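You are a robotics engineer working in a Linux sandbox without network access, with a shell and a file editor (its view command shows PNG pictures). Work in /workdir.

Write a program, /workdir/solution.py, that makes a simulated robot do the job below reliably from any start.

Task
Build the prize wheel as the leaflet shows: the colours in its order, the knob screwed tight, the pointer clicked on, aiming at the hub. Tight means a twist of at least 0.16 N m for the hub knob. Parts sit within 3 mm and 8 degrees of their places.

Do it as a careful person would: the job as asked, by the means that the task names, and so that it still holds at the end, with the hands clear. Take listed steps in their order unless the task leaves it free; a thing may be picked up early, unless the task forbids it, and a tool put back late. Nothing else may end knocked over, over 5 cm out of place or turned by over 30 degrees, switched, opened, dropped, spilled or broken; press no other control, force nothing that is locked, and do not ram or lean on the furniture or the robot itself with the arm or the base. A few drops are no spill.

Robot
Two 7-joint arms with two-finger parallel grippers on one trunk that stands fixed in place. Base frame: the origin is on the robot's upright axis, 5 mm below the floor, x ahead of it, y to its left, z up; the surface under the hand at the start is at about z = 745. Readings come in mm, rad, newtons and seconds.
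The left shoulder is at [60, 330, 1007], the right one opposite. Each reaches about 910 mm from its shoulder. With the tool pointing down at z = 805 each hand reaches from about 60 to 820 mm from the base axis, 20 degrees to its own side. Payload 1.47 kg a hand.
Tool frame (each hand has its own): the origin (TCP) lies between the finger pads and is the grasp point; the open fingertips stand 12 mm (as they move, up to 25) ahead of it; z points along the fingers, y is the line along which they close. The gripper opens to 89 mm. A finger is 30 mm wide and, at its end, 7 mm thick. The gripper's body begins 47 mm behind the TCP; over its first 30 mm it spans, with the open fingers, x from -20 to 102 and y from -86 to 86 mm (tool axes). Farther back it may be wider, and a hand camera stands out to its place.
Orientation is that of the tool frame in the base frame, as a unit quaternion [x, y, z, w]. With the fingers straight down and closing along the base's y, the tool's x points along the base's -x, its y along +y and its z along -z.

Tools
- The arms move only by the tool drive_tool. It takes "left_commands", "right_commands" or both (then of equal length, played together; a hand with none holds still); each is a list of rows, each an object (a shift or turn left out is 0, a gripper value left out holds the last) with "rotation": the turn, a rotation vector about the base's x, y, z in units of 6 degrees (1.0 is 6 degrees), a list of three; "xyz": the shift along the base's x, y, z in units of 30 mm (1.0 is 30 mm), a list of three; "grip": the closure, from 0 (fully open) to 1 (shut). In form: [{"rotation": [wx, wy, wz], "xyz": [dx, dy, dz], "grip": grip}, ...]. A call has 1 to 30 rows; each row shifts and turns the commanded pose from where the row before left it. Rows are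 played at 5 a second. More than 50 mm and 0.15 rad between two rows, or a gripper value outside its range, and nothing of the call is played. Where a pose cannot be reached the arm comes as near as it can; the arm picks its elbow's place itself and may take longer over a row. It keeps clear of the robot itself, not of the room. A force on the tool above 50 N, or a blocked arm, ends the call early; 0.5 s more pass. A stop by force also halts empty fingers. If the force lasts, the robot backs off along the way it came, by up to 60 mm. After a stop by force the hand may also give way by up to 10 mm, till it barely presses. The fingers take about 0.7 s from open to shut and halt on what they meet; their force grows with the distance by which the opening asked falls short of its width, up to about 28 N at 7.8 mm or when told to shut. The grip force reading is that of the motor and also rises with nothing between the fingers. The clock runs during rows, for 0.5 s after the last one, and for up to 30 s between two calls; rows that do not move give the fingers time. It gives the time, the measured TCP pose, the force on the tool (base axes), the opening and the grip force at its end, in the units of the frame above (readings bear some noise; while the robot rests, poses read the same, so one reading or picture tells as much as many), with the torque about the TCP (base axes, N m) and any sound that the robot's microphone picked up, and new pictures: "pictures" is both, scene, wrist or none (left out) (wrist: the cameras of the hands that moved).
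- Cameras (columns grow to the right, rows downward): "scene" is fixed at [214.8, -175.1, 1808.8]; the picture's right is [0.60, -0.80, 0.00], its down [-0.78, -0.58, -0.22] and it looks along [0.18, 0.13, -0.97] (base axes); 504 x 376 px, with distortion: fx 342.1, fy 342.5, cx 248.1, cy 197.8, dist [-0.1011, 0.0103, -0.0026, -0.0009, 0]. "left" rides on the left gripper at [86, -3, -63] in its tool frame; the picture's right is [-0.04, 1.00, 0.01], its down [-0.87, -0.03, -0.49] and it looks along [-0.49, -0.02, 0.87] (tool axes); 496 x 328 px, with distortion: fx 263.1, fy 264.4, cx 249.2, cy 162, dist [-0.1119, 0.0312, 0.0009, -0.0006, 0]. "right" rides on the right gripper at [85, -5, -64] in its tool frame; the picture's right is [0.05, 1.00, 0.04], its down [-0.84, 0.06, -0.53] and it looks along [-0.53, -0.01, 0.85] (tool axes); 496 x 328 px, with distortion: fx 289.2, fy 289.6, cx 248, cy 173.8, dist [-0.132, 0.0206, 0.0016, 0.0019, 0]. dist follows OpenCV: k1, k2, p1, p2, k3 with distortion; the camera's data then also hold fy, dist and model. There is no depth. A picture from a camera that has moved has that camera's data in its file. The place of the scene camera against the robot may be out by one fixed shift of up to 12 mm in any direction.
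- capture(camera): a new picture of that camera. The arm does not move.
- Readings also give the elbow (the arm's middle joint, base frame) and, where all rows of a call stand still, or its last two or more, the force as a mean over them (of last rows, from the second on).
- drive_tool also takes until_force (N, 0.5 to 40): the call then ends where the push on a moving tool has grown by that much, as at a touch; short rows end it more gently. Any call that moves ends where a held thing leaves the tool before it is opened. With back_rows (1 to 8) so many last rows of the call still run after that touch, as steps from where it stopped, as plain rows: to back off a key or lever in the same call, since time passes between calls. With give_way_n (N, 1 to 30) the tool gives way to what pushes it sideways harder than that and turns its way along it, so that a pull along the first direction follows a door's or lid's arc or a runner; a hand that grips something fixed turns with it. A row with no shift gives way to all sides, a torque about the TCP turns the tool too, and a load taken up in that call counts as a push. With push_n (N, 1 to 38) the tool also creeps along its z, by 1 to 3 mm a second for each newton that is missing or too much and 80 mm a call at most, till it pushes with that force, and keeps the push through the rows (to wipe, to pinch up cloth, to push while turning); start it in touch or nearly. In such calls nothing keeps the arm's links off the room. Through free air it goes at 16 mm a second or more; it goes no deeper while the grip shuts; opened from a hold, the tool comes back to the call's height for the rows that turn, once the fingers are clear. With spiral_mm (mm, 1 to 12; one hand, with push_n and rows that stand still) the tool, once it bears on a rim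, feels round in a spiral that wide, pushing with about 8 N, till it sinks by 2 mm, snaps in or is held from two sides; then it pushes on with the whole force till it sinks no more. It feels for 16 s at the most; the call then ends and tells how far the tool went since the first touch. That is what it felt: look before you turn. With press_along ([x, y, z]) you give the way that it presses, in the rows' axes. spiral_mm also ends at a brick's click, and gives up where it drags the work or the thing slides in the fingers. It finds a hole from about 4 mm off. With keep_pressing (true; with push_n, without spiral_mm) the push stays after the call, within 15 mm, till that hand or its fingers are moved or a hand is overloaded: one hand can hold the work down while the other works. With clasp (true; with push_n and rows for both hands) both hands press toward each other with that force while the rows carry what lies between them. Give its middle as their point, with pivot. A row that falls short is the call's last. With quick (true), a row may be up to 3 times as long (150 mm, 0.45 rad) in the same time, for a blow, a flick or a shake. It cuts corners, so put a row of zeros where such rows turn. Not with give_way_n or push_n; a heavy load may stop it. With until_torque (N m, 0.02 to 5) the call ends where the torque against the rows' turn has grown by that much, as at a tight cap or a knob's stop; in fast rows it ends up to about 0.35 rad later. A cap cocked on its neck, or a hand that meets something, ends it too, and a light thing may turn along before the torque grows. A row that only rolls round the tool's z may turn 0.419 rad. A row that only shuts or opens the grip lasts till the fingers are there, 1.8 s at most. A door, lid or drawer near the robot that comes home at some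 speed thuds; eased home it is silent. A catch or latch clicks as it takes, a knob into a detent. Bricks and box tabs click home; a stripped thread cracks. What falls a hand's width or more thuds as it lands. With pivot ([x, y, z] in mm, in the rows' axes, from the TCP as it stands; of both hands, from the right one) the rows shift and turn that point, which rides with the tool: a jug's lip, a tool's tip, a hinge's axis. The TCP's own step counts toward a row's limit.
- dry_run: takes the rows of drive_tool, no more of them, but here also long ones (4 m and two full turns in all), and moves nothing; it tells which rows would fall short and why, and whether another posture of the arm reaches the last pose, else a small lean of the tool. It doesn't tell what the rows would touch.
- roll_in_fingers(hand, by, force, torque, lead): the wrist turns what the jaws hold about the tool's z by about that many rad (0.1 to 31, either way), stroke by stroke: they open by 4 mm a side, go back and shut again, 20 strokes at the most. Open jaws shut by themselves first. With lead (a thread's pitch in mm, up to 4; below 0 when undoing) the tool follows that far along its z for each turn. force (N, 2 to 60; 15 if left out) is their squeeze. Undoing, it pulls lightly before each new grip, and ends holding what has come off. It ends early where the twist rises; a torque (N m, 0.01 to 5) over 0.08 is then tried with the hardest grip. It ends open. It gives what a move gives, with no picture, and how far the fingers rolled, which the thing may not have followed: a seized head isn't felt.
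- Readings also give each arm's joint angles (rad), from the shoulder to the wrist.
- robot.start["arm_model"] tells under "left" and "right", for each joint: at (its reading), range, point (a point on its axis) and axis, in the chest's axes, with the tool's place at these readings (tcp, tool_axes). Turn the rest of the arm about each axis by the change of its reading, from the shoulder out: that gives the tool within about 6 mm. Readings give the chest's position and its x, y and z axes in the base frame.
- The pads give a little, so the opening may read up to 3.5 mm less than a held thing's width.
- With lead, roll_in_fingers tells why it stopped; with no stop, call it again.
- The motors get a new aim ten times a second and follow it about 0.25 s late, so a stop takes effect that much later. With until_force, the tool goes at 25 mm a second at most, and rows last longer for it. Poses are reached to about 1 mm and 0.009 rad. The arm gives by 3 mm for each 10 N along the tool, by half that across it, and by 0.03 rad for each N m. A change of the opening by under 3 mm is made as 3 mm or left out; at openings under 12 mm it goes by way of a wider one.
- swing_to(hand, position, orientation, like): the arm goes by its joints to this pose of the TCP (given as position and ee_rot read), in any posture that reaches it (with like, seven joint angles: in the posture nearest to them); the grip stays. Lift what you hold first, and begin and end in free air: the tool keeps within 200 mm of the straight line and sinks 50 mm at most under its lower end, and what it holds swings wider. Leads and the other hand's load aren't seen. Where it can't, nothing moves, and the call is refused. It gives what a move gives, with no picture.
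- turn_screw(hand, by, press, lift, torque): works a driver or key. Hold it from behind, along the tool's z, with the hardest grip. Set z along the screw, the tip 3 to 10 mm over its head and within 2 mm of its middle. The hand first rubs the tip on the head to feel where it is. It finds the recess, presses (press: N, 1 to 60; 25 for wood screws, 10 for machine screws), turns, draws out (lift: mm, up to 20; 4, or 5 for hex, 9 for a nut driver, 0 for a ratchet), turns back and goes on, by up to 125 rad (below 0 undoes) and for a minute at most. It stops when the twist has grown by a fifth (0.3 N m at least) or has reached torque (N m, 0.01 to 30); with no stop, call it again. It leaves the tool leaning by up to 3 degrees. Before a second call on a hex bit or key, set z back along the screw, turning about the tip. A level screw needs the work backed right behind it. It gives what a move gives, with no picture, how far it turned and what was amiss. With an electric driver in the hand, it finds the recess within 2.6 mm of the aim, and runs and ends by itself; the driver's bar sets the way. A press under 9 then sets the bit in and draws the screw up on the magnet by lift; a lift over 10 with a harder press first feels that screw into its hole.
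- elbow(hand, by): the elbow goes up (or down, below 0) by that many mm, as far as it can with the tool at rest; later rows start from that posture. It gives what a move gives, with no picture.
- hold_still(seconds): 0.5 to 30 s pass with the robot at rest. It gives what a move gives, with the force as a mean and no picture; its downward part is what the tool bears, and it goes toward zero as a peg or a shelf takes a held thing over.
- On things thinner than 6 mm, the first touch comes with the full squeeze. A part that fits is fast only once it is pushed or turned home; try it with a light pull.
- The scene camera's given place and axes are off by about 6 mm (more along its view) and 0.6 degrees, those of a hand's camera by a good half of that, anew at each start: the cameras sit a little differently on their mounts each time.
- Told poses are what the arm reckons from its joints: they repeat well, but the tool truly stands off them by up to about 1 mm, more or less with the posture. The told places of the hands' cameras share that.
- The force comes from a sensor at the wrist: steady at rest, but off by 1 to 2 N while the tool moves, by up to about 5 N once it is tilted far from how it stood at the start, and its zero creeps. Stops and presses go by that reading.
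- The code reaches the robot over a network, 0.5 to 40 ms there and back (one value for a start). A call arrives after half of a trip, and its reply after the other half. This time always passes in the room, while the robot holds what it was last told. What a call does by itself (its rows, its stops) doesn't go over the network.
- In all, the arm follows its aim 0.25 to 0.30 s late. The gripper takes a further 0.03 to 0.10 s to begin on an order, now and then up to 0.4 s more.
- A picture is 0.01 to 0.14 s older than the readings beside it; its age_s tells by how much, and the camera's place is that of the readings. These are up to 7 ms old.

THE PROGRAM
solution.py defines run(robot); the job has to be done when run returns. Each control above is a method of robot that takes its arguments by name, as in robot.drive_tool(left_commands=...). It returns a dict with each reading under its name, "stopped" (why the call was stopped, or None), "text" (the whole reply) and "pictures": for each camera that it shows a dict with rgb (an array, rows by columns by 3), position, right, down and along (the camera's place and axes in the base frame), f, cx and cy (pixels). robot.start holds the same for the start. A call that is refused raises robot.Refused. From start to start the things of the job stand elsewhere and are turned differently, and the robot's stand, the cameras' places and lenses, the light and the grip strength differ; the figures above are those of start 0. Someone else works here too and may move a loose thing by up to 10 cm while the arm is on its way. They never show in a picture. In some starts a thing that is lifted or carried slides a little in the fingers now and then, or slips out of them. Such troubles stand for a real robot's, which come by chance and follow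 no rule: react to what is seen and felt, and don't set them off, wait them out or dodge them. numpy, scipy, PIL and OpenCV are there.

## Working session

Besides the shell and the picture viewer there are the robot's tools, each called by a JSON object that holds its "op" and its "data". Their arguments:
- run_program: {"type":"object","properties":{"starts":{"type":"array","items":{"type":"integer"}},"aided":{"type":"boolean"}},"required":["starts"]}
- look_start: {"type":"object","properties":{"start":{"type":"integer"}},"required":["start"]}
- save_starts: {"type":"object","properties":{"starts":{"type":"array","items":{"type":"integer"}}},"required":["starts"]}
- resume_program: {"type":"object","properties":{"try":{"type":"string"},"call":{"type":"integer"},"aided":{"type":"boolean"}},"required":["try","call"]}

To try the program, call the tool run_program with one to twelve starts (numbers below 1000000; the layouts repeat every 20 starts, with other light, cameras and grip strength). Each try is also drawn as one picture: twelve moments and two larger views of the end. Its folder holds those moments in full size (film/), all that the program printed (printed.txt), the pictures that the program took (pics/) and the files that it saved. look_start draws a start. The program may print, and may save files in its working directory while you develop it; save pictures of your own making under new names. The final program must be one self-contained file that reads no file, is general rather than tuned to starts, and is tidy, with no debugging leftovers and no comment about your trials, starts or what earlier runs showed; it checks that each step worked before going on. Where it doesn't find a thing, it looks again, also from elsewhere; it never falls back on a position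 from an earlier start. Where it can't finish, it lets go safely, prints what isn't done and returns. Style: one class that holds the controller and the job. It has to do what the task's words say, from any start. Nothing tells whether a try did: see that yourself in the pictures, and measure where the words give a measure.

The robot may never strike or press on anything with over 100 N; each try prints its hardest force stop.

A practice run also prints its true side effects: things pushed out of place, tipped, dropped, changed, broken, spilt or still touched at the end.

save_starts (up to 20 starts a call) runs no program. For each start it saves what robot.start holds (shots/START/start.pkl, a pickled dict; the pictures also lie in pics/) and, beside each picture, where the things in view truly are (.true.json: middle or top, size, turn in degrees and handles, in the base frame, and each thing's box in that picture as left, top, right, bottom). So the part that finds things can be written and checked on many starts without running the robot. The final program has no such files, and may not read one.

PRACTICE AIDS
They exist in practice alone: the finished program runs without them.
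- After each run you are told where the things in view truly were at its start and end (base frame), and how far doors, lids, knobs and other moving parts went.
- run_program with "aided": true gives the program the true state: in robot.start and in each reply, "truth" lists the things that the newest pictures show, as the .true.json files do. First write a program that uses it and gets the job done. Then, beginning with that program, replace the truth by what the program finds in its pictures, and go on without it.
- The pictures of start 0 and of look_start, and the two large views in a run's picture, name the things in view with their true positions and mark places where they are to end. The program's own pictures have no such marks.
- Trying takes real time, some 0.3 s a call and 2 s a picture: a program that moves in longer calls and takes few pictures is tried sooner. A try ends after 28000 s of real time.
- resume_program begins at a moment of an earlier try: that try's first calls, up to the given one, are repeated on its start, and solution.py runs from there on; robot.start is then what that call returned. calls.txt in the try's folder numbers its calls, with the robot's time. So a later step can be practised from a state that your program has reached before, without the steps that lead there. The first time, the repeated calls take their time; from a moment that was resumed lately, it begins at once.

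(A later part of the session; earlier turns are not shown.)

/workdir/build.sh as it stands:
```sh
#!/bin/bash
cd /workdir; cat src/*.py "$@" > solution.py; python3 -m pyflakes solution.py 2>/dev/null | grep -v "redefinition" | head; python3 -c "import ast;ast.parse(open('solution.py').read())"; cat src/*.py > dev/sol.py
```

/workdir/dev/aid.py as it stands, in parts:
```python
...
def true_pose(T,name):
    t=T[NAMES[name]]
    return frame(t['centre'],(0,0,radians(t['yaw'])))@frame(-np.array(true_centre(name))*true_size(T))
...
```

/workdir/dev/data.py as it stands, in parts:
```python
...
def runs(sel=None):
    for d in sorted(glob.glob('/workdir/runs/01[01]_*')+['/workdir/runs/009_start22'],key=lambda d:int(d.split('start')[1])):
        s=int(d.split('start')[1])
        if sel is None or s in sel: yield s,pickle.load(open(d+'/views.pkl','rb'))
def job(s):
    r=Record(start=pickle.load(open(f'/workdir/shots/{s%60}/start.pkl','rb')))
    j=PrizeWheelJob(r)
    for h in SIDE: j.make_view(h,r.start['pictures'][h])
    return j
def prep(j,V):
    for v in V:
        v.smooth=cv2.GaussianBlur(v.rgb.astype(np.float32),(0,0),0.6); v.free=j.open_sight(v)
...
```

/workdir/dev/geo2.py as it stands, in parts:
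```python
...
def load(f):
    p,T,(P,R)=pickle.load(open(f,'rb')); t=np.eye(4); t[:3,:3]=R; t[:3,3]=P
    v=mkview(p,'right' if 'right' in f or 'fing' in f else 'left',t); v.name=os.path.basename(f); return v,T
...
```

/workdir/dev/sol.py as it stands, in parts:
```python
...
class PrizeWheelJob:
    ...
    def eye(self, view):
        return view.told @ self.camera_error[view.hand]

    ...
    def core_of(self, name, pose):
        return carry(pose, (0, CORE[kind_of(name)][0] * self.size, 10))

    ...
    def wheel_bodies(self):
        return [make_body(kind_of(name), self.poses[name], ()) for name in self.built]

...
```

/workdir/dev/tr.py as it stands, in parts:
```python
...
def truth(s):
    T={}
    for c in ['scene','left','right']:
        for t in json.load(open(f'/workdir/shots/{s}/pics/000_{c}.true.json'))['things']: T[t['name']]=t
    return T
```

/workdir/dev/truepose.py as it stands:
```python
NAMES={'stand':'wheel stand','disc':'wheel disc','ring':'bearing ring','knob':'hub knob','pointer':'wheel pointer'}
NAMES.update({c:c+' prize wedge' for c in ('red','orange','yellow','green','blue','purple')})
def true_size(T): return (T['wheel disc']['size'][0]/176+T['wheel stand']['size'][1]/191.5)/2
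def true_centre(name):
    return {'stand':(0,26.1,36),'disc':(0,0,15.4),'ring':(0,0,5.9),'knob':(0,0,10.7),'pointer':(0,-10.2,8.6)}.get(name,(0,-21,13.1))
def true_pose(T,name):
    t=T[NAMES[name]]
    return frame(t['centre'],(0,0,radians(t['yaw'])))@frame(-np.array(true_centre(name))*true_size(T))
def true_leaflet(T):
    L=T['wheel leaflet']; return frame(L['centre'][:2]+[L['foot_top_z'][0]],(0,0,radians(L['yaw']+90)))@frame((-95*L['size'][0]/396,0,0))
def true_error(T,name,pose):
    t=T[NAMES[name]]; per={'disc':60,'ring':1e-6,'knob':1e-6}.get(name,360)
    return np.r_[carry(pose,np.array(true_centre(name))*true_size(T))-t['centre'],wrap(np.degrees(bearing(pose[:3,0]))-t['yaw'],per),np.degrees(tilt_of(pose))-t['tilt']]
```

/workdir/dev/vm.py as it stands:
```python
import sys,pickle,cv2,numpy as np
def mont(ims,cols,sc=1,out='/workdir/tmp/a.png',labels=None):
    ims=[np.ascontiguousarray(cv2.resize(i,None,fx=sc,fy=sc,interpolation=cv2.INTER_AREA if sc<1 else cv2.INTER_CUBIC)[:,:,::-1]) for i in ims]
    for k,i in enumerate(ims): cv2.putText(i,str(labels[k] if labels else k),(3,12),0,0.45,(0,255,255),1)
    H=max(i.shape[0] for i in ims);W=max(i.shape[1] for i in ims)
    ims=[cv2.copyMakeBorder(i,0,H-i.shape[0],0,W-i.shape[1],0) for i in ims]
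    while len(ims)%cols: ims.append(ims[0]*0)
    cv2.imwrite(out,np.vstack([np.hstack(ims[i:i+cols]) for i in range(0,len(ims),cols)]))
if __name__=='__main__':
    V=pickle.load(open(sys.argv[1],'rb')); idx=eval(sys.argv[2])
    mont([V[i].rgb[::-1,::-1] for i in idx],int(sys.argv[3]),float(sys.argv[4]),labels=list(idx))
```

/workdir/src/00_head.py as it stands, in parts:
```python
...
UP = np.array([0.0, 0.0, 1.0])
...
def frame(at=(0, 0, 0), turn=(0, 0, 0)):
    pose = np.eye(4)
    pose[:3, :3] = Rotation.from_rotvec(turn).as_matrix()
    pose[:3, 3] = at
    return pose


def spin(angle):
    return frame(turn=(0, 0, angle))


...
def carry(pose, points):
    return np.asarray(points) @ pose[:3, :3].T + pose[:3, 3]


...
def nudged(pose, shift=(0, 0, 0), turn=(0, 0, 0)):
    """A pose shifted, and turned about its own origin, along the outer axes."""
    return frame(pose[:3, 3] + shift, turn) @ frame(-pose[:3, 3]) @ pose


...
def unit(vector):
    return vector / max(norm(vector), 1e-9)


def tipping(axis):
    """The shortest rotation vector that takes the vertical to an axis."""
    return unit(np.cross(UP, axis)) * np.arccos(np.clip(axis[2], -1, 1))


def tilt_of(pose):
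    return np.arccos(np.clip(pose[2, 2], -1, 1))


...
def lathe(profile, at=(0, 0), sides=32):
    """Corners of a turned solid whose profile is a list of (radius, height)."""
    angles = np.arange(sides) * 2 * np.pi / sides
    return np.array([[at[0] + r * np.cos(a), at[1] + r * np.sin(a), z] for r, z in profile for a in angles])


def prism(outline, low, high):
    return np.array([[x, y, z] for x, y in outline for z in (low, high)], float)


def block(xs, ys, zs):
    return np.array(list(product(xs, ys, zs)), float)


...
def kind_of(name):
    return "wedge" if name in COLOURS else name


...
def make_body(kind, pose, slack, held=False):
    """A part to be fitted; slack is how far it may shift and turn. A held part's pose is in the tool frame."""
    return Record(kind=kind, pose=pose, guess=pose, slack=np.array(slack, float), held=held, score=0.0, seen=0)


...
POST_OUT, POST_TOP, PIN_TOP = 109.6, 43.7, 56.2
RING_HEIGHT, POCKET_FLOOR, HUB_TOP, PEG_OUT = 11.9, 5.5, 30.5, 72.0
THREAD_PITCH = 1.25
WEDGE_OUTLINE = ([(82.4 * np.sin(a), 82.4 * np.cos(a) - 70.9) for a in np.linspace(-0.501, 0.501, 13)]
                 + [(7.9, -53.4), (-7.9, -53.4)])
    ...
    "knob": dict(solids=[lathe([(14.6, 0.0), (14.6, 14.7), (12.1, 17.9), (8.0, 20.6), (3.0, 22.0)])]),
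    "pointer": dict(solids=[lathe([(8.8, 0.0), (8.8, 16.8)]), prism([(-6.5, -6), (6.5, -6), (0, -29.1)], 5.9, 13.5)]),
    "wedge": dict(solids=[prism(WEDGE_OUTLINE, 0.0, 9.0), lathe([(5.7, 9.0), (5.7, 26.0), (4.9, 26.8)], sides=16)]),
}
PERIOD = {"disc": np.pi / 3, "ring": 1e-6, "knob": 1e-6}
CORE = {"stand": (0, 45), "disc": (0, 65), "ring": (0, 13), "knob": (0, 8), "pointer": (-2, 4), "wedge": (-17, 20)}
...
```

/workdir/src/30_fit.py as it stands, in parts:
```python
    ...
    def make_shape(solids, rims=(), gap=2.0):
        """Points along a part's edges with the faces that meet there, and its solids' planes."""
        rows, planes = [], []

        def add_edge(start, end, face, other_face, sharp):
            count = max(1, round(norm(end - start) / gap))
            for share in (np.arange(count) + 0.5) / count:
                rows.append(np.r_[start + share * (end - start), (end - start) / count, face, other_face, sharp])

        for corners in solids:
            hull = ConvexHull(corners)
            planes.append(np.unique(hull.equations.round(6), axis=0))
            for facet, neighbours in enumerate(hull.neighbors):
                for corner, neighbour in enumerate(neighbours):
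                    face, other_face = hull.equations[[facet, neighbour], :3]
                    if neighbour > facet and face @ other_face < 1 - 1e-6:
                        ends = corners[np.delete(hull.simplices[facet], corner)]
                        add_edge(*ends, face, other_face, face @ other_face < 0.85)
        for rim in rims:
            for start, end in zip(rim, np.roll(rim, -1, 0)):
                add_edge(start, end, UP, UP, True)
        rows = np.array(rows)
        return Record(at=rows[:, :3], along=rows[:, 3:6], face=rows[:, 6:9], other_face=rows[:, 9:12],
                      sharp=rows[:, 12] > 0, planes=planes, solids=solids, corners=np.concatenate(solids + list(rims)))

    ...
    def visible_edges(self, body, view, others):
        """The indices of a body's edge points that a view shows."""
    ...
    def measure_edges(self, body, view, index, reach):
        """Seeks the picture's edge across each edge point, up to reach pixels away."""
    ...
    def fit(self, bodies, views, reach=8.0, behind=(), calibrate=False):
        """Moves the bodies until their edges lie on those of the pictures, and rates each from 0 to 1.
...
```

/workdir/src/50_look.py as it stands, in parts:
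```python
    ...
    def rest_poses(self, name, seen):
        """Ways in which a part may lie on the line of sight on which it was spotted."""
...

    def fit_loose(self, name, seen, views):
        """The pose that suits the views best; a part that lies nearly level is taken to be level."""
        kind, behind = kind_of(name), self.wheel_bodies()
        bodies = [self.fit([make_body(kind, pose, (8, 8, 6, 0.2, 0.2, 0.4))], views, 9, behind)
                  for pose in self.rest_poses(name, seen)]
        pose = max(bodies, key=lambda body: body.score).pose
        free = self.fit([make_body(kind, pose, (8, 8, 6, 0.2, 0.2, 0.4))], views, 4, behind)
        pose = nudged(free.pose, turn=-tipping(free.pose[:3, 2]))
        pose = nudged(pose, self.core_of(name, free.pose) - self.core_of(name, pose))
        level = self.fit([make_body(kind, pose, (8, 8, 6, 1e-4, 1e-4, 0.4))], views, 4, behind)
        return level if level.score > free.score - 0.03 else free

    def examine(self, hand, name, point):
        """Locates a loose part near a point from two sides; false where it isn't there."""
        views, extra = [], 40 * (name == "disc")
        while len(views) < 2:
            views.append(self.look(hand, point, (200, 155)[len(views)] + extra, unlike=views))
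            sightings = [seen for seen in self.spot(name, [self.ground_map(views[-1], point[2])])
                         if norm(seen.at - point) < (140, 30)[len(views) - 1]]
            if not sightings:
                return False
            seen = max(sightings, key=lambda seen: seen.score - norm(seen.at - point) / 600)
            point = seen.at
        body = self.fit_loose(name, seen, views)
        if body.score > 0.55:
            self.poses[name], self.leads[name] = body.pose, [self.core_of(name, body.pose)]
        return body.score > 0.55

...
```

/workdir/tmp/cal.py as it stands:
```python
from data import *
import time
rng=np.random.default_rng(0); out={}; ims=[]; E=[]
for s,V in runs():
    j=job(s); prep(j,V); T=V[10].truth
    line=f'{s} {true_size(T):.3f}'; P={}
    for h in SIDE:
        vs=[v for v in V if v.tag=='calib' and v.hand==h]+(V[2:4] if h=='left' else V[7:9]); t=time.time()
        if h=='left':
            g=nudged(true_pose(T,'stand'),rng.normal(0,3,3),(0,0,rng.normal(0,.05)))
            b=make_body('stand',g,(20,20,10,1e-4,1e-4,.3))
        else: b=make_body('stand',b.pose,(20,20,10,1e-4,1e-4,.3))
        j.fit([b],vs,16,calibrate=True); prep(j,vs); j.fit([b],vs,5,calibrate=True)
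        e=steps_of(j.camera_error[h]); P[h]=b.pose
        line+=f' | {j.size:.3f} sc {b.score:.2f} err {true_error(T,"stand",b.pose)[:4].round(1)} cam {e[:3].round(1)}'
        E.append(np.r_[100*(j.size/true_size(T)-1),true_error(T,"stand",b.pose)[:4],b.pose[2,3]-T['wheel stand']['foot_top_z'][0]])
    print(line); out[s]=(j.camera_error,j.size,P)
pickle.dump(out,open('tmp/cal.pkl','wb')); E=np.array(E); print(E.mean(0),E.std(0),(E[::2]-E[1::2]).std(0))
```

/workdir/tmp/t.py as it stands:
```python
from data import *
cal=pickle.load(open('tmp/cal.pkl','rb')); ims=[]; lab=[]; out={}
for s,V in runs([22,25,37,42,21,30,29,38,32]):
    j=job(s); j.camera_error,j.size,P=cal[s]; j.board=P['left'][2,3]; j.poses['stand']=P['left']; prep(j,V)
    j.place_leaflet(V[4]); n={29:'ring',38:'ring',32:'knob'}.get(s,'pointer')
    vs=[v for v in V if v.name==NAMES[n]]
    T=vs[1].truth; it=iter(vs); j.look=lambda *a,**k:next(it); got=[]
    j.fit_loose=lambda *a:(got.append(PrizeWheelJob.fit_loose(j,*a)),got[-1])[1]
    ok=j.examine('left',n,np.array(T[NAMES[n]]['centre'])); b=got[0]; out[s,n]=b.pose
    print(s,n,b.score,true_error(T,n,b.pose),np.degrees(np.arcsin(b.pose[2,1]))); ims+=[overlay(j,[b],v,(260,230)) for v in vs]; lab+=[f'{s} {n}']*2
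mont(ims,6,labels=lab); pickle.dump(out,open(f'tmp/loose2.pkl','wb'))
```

View /workdir/tmp/a.png

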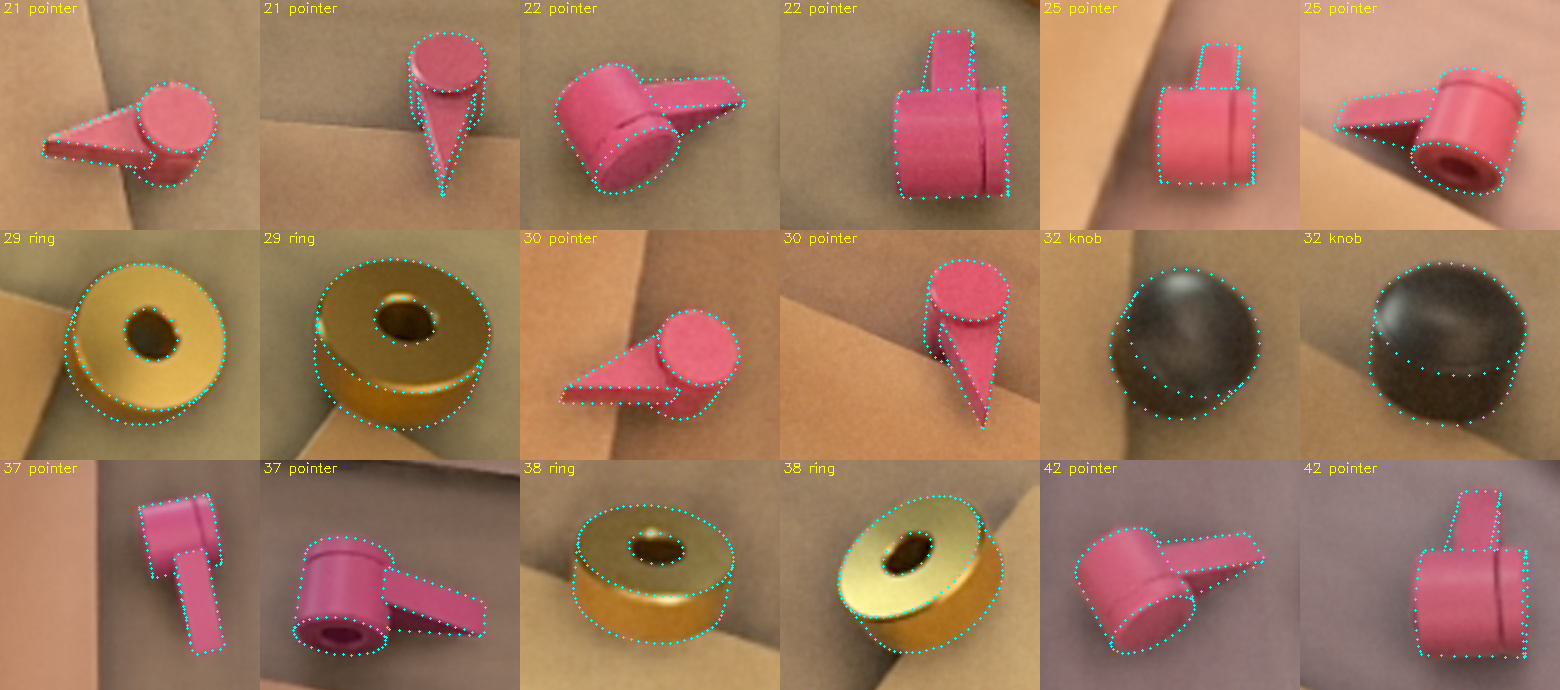

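```bash
cd /workdir && python3 - <<'EOF'
p='/workdir/src/00_head.py'; s=open(p).read()
s=s.replace('''    "pointer": dict(solids=[lathe([(8.8, 0.0), (8.8, 16.8)]), prism([(-6.5, -6), (6.5, -6), (0, -29.1)], 5.9, 13.5)]),
''','''    "pointer": dict(solids=[lathe([(8.8, 0.0), (8.8, 13.4)]), lathe([(8.8, 13.4), (8.8, 16.8)]),
                            prism([(-6.5, -6), (6.5, -6), (0, -29.1)], 5.9, 13.5)],
                    rims=[lathe([(3.9, 0.0)], sides=16)]),
''')
open(p,'w').write(s)
p='/workdir/src/30_fit.py'; s=open(p).read()
s=s.replace('''                add_edge(start, end, UP, UP, True)''','''                add_edge(start, end, *[UP if start[2] else -UP] * 2, True)''')
open(p,'w').write(s)
EOF
./build.sh; ./py tmp/t.py; cat > tmp/resid.py <<'EOF'
from data import *
cal=pickle.load(open('tmp/cal.pkl','rb')); L={}
for i in range(3): L.update(pickle.load(open(f'tmp/loose{i}.pkl','rb')))
G={}; S={}
for s,V in runs():
    if s==28: continue
    j=job(s); j.camera_error,j.size,P=cal[s]; prep(j,V)
    for n in NAMES:
        if n=='stand': vs=V[10:14]; pose=P['left']
        elif (s,n) in L: vs=[v for v in V if v.name==NAMES[n]]; pose=L[s,n]
        else: continue
        k=kind_of(n); t=.2 if tilt_of(pose)>.01 else 1e-4
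        b=j.fit([make_body(k,pose,(8,8,6,t,t,.3))],vs,3); sh=j.shapes[k]; S.setdefault(k,[]).append([b.score,(carry(b.pose,(0,0,0))[2]-vs[1].truth[NAMES[n]]['foot_top_z'][0]) if t<.1 else np.nan])
        for v in vs:
            i=j.visible_edges(b,v,[b]); e=j.measure_edges(b,v,i,2.5); go=e.pull@(inv(j.eye(v))@b.pose)[:3,:3]
            for q,gg,ee,ww in zip(i,go,e.offset,e.strength):
                p=sh.at[q]; t=unit(sh.along[q]); c=(0,POST_OUT) if k=='stand' and p[1]>95 and abs(p[0])<9 and p[1]<119 else (0,0)
                u=np.r_[p[:2]-c,0]; r=norm(u); u/=r; nn=unit(np.r_[(sh.face[q]+sh.other_face[q])[:2],0])
                if abs(t[2])>.1: key=(k,'r%.0f'%r,'side')
                elif abs(t@u)<.02 and not (k=='wedge' and r>7) or (k=='disc' and r>84.2): key=(k,'r%.0f'%r,'%.1f'%p[2])
                elif k=='disc': key=(k,'spoke','%.1f'%p[2]); u=nn
                else: u=nn; key=(k,'dir%d'%(round(np.degrees(np.arctan2(u[1],abs(u[0])))/30)*30),'%.1f'%p[2])
                G.setdefault(key,[]).append([gg@u*j.size,gg[2]*j.size,ee,ww])
last=None
for key in sorted(G):
    a=np.array(G[key]); w=a[:,3].copy()
    if len(a)<100: continue
    for _ in range(8):
        x=np.linalg.solve((a[:,:2]*w[:,None]).T@a[:,:2]+np.eye(2)*3,(a[:,:2]*w[:,None]).T@a[:,2]); r=a[:,2]-a[:,:2]@x; w=a[:,3]/(1+(r/.6)**2)
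    if key[0]!=last: print('\n',key[0],np.nanmean(S[key[0]],0),np.nanstd(S[key[0]],0),end=' '); last=key[0]
    print('%s z%s: %+.2f %+.2f (%d%%)'%(key[1],key[2],x[0],x[1],100*w.mean()),end=' | ')
EOF
./py tmp/resid.py
```

```text
21 pointer 0.7964740324262838 [-0.38  0.26  0.24  0.07 -1.3 ] -9.620903014755394
22 pointer 0.854105938837645 [-0.22  0.03  0.14  0.16 -0.08] 17.254449312197064
25 pointer 0.7950165022529474 [ 0.16  1.25 -1.35  0.53 -0.61] 17.294866198247895
29 ring 0.8074291876928805 [-0.35 -0.2  -1.37  0.   -2.26] -5.47574682250162
30 pointer 0.8349778892224292 [-0.11  0.12  0.12  0.06 -0.05] -10.193632883974544
32 knob 0.8078081395375603 [-0.02 -0.08 -0.36 -0.   -1.37] -2.6335818487855325
37 pointer 0.8573258387394521 [-0.05  0.84 -1.04 -8.11 -2.16] 15.389703997431127
38 ring 0.8436772798415081 [-0.27  0.93 -0.85  0.    1.03] -30.027899077270025
42 pointer 0.491977140934254 [ -0.67   1.8   -4.13  68.05 -89.  ] -4.1570417537357516e-05

 disc [0.83 0.22] [0.03 0.41] r16 z30.5: -0.36 +0.60 (58%) | r16 z5.5: +0.15 -0.34 (53%) | r16 zside: +0.12 +0.00 (73%) | r5 z30.5: -0.27 -0.20 (83%) | r84 z10.4: +0.50 -0.64 (61%) | r84 zside: +0.27 +0.00 (34%) | r85 z10.1: +0.11 -0.49 (81%) | r88 z0.0: +0.10 +1.02 (70%) | r88 z10.1: +0.25 -0.32 (82%) | r88 z5.5: +0.48 -0.60 (51%) | spoke z10.4: +0.00 +0.09 (83%) | spoke z5.5: -0.85 -2.84 (54%) | 
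 knob [ 0.85 -0.09] [0.03 0.44] r15 z0.0: -0.09 +0.36 (87%) | r15 z14.7: +0.12 -0.28 (70%) | r15 zside: -0.06 +0.00 (77%) | 
 pointer [ 0.75 -0.44] [0.08 0.92] dir-30 z13.5: +0.04 -0.06 (75%) | dir-30 z5.9: -0.08 +0.00 (72%) | r29 zside: -0.10 +0.00 (68%) | r9 z0.0: -0.26 -0.10 (67%) | r9 z13.4: -0.07 -0.00 (41%) | r9 z16.8: -0.23 +0.21 (67%) | r9 zside: -0.15 -0.00 (57%) | 
 ring [ 0.85 -1.15] [0.03 0.52] dir-30 z0.0: +0.12 +0.35 (79%) | dir-30 z11.9: -0.11 +0.19 (67%) | dir-60 z0.0: +0.23 +0.53 (82%) | dir-60 z11.9: -0.13 -0.09 (65%) | dir-90 z0.0: +0.21 +0.48 (80%) | dir-90 z11.9: -0.14 -0.32 (67%) | dir0 z0.0: +0.07 +0.31 (74%) | dir0 z11.9: -0.10 +0.34 (68%) | dir30 z0.0: +0.12 +0.27 (77%) | dir30 z11.9: -0.18 +0.40 (74%) | dir60 z11.9: -0.19 +0.27 (79%) | dir90 z11.9: -0.24 +0.25 (80%) | r16 zside: -0.25 +0.00 (50%) | r6 z11.9: -0.02 -0.04 (64%) | 
 stand [0.83 0.26] [0.05 0.45] dir0 z1.5: +0.19 +1.79 (77%) | dir0 z10.1: +0.28 -0.32 (60%) | dir90 z10.1: +0.13 -0.38 (71%) | r123 zside: -0.75 +0.00 (74%) | r3 z56.2: -0.12 -0.16 (63%) | r3 z72.2: -0.09 +0.28 (77%) | r4 z43.7: -0.40 +0.43 (65%) | r4 z55.2: -0.19 +0.04 (50%) | r4 z59.8: +0.44 +0.28 (60%) | r4 z71.0: -0.31 -0.30 (52%) | r4 zside: -0.15 +0.10 (55%) | r5 z17.0: -0.13 +0.09 (73%) | r5 z59.8: -0.15 +0.59 (57%) | r5 zside: -0.08 -0.00 (75%) | r64 z17.0: -0.03 +0.27 (68%) | r70 z1.5: -0.49 -1.23 (69%) | r70 z11.2: -0.03 -0.09 (83%) | r70 zside: -0.19 +0.00 (79%) | r8 z10.1: -0.16 +0.87 (70%) | r8 z43.7: -0.17 -0.07 (55%) | r8 zside: -0.13 -0.00 (70%) | 
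 wedge [0.83 0.5 ] [0.05 0.5 ] dir-30 z0.0: +0.01 -0.18 (67%) | dir-30 z9.0: +0.08 -0.16 (73%) | dir-90 z0.0: +0.06 -0.10 (65%) | dir-90 z9.0: +0.06 -0.22 (72%) | dir60 z0.0: +0.16 +0.31 (70%) | dir60 z9.0: +0.19 -0.30 (74%) | dir90 z0.0: +0.14 +0.42 (72%) | dir90 z9.0: +0.17 -0.30 (70%) | r40 zside: +0.17 -0.00 (62%) | r5 z26.8: -0.17 -0.27 (69%) | r54 zside: +0.36 +0.00 (55%) | r6 z26.0: -0.17 -0.69 (45%) | r6 z9.0: +0.09 +0.38 (77%) | r6 zside: +0.06 +0.00 (62%) | 
```

```bash
cd /workdir && python3 - <<'EOF'
p='/workdir/src/00_head.py'; s=open(p).read()
a=s.index('WEDGE_OUTLINE ='); b=s.index('PERIOD = ')
s=s[:a]+'''WEDGE_OUTLINE = ([(82.6 * np.sin(a), 82.6 * np.cos(a) - 70.9) for a in np.linspace(-0.501, 0.501, 13)]
                 + [(7.9, -53.5), (-7.9, -53.5)])
KIT = {
    "stand": dict(
        solids=[lathe([(70.0, 0.7), (70.3, 11.3), (64.5, 17.4)], sides=96),
                block((-13.3, 13.3), (60, 122.4), (3.0, 10.0)),
                lathe([(4.8, 17.4), (4.8, 60.4)], sides=16),
                lathe([(3.9, 60.4), (3.9, 71.0), (2.9, 72.6)], sides=16),
                lathe([(7.8, 10.8), (7.8, 43.9)], (0, POST_OUT), 24),
                lathe([(3.6, 43.9), (3.6, 55.3), (2.7, PIN_TOP)], (0, POST_OUT), 16)], gap=3.0),
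    "disc": dict(
        solids=[lathe([(88.7, 1.0), (88.7, POCKET_FLOOR)], sides=96), lathe([(15.7, POCKET_FLOOR), (15.4, 31.0)])]
        + [carry(spin(k * np.pi / 3), block((15, 84.5), (-1.4, 1.4), (POCKET_FLOOR, 10.6))) for k in range(6)],
        rims=[lathe([(5.2, 31.0)], sides=16), lathe([(88.7, 10.0)], sides=96), lathe([(84.7, 10.0)], sides=96)],
        gap=4.0),
    "ring": dict(solids=[lathe([(16.2, -0.5), (16.0, 11.0)])], rims=[lathe([(5.8, 11.0)], sides=16)]),
    "knob": dict(solids=[lathe([(14.6, 0.2), (14.6, 14.5), (12.1, 17.8), (8.0, 20.5), (3.0, 21.9)])]),
    "pointer": dict(solids=[lathe([(8.6, -0.2), (8.6, 13.2)]), lathe([(8.6, 13.2), (8.6, 16.8)]),
                            prism([(-6.5, -6), (6.5, -6), (0, -29.0)], 5.7, 13.2)],
                    rims=[lathe([(3.9, -0.2)], sides=16)]),
    "wedge": dict(solids=[prism(WEDGE_OUTLINE, 0.5, 9.1), lathe([(5.7, 9.1), (5.7, 25.9), (4.8, 26.9)], sides=16)]),
}
'''+s[b:]
open(p,'w').write(s)
p='/workdir/src/30_fit.py'; s=open(p).read()
s=s.replace('''*[UP if start[2] else -UP] * 2''','''*[np.sign(start[2]) * UP] * 2''')
open(p,'w').write(s)
p='/workdir/src/50_look.py'; s=open(p).read()
a=s.index('    def fit_loose'); b=s.index('    def examine')
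s=s[:a]+'''    def fit_loose(self, name, seen, views):
        """The pose that suits the views best; a part that lies nearly level is taken to be level."""
        kind, behind, poses = kind_of(name), self.wheel_bodies(), self.rest_poses(name, seen)
        for reach, kept in ((11, 6), (8, 3), (4, 1)):
            bodies = [self.fit([make_body(kind, pose, (8, 8, 6, 0.2, 0.2, 0.4))], views, reach, behind) for pose in poses]
            bodies.sort(key=lambda body: -body.score)
            poses = [body.pose for body in bodies[:kept]]
            if name == "pointer":
                poses += [pose @ POINTER_FLIPPED for pose in poses]
        free = bodies[0]
        pose = nudged(free.pose, turn=-tipping(free.pose[:3, 2]))
        pose = nudged(pose, self.core_of(name, free.pose) - self.core_of(name, pose))
        level = self.fit([make_body(kind, pose, (8, 8, 6, 1e-4, 1e-4, 0.4))], views, 4, behind)
        return level if tilt_of(free.pose) < radians(7) and level.score > free.score - 0.04 else free

'''+s[b:]
open(p,'w').write(s)
EOF
sed -i 's/^POINTER_LYING = \(.*\)$/POINTER_LYING = \1\nPOINTER_FLIPPED = frame((0, 0, 17), (0, np.pi, 0))/' src/00_head.py; ./build.sh; ./py tmp/cal.py | tail -1; ./py tmp/t.py; (./py tmp/loose.py 0 > tmp/o0.txt 2>&1 &  ./py tmp/loose.py 1 > tmp/o1.txt 2>&1; wait); cat tmp/o0.txt tmp/o1.txt | grep -v '^[0-9][0-9] [a-z ]*\[[^|]*$'
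```

```text
[-1.01  0.12  0.01  0.17 -0.05  0.2 ] [0.32 0.5  0.48 0.48 0.34 0.44] [0.43 0.5  0.51 0.68 0.11 0.68]
21 pointer 0.8071749350918714 [-0.5   0.2   0.55 -0.23 -1.88] -8.966986635448931
22 pointer 0.8328350422882524 [-0.33 -0.3   0.59  0.66 -0.3 ] 17.246887811055647
25 pointer 0.8238229314188248 [ 0.26  1.16 -1.14 -1.   -0.18] 16.980416829488608
29 ring 0.8278102841812993 [ 0.03 -0.48  0.17 -0.   -0.69] -4.363485274386974
30 pointer 0.8577675745923166 [-0.22  0.    0.32  0.19 -0.77] -9.581565013942603
32 knob 0.8260127029626877 [-0.02 -0.15 -0.03  0.   -1.02] -2.5002828295674475
37 pointer 0.8783889909500021 [ 0.04  0.81 -0.83 -7.06 -1.93] 15.325821326747732
38 ring 0.8566916610751342 [-0.41  1.12  0.47 -0.    0.39] -29.392443219856936
42 pointer 0.8214651442930051 [-0.39  0.56 -0.73 -5.05  1.37] 16.882531614764954
28 pryogb pryogb [-10.  12.] | disc 0.80 [ 1.5  0.5 -3.7 -0.3  0. ] t0 | knob 0.65 [ 0.5 -0.4 -0.2  0.   0. ] t0 | pointer 0.61 [ 1.3  0.7 -2.6 -0.7  0. ] t0 17.5
36 rpbogy rpbogy [9. 1.] | ring NOT SPOTTED 18.6
disc [ 0.84  0.23  0.04 -0.53 -0.19  0.  ] [0.03 0.67 0.38 1.14 0.26 0.  ] 0.77
ring [ 0.86  0.36 -0.08  0.57 -0.    0.  ] [0.02 0.53 0.55 0.48 0.   0.54] 0.82
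knob [ 0.85 -0.02  0.12 -0.05 -0.    0.  ] [0.06 0.58 0.47 0.54 0.   0.29] 0.65
pointer [ 0.76 -0.05  0.43 -0.27  0.    0.  ] [0.07 0.68 0.56 0.88 0.39 0.48] 0.61
wedge [ 0.85 -0.09  0.17 -0.03 -0.12  0.  ] [0.05 0.48 0.48 0.49 0.31 0.15] 0.69
disc [ 0.85 -0.16  0.15 -0.05  0.02  0.  ] [0.01 0.52 0.36 0.44 0.31 0.  ] 0.83
ring [ 0.86 -0.01  0.38  0.57  0.    0.  ] [0.04 0.37 0.7  0.5  0.   0.55] 0.81
knob [ 0.86 -0.16  0.19  0.28  0.    0.  ] [0.02 0.32 0.56 0.53 0.   0.  ] 0.83
pointer [ 0.8   0.38  0.38 -0.57  0.    0.  ] [0.04 0.34 0.62 0.81 0.32 0.76] 0.72
wedge [ 0.85 -0.08  0.08  0.12 -0.07  0.  ] [0.04 0.49 0.64 0.53 0.29 0.2 ] 0.75
```

```bash
cd /workdir && cat > tmp/t2.py <<'EOF'
from data import *
for s,V in runs(range(20,40)):
    T=V[-1].truth; S=true_pose(T,'stand'); B=T['wheel parts board']; F=frame(B['centre'],(0,0,radians(B['yaw']+90)))
    print(s,carry(inv(F),S[:3,3])[:2].round(),B['size'][:2],B['yaw']-T['wheel leaflet']['yaw'],end=' | ')
EOF
./py tmp/t2.py
python3 - <<'EOF'
p='/workdir/src/00_head.py'; s=open(p).read()
s=s.replace("(88.7, POCKET_FLOOR)], sides=96)","(88.7, 10.0)], sides=96)").replace("lathe([(88.7, 10.0)], sides=96), lathe([(84.7, 10.0)], sides=96)],\n        gap=4.0),","lathe([(84.7, 10.0)], sides=96)], gap=4.0),")
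open(p,'w').write(s)
EOF
./build.sh; ./py tmp/resid.py | grep disc
```

```text
20 [-48. -31.] [705.0, 290.0] -5.0 | 21 [-21. -21.] [682.0, 282.0] -6.0 | 22 [ 4. 11.] [691.0, 292.0] -2.0 | 23 [-23. -11.] [683.0, 295.0] 3.0 | 24 [19. 22.] [700.0, 289.0] 6.0 | 25 [-11.  13.] [675.0, 296.0] -11.0 | 26 [ -4. -17.] [690.0, 288.0] -1.0 | 27 [-18.  -4.] [675.0, 295.0] -10.0 | 28 [-85. -22.] [701.0, 300.0] -8.0 | 29 [  9. -12.] [711.0, 298.0] -2.0 | 30 [-74. -16.] [677.0, 293.0] 6.0 | 31 [ -8. -12.] [695.0, 283.0] 4.0 | 32 [ -2. -31.] [707.0, 285.0] -19.0 | 33 [ -9. -18.] [704.0, 294.0] -1.0 | 34 [-15.   5.] [692.0, 296.0] -4.0 | 35 [-18.   4.] [705.0, 287.0] 2.0 | 36 [-23. -13.] [690.0, 285.0] -2.0 | 37 [-68.  -5.] [701.0, 299.0] -3.0 | 38 [14. 25.] [681.0, 298.0] 2.0 | 39 [ 6. 34.] [715.0, 289.0] 0.0 |  disc [ 0.93 -0.07] [0.02 0.42] r15 z31.0: -0.21 +0.31 (63%) | r15 zside: +0.05 +0.00 (63%) | r16 zside: +0.19 +0.00 (79%) | r5 z31.0: -0.06 -0.60 (86%) | r84 z10.6: +0.21 -0.80 (62%) | r85 z10.0: +0.10 -0.33 (83%) | r89 z1.0: +0.04 +0.95 (73%) | r89 z10.0: +0.15 -0.16 (85%) | spoke z10.6: +0.00 -0.05 (87%) | 
```

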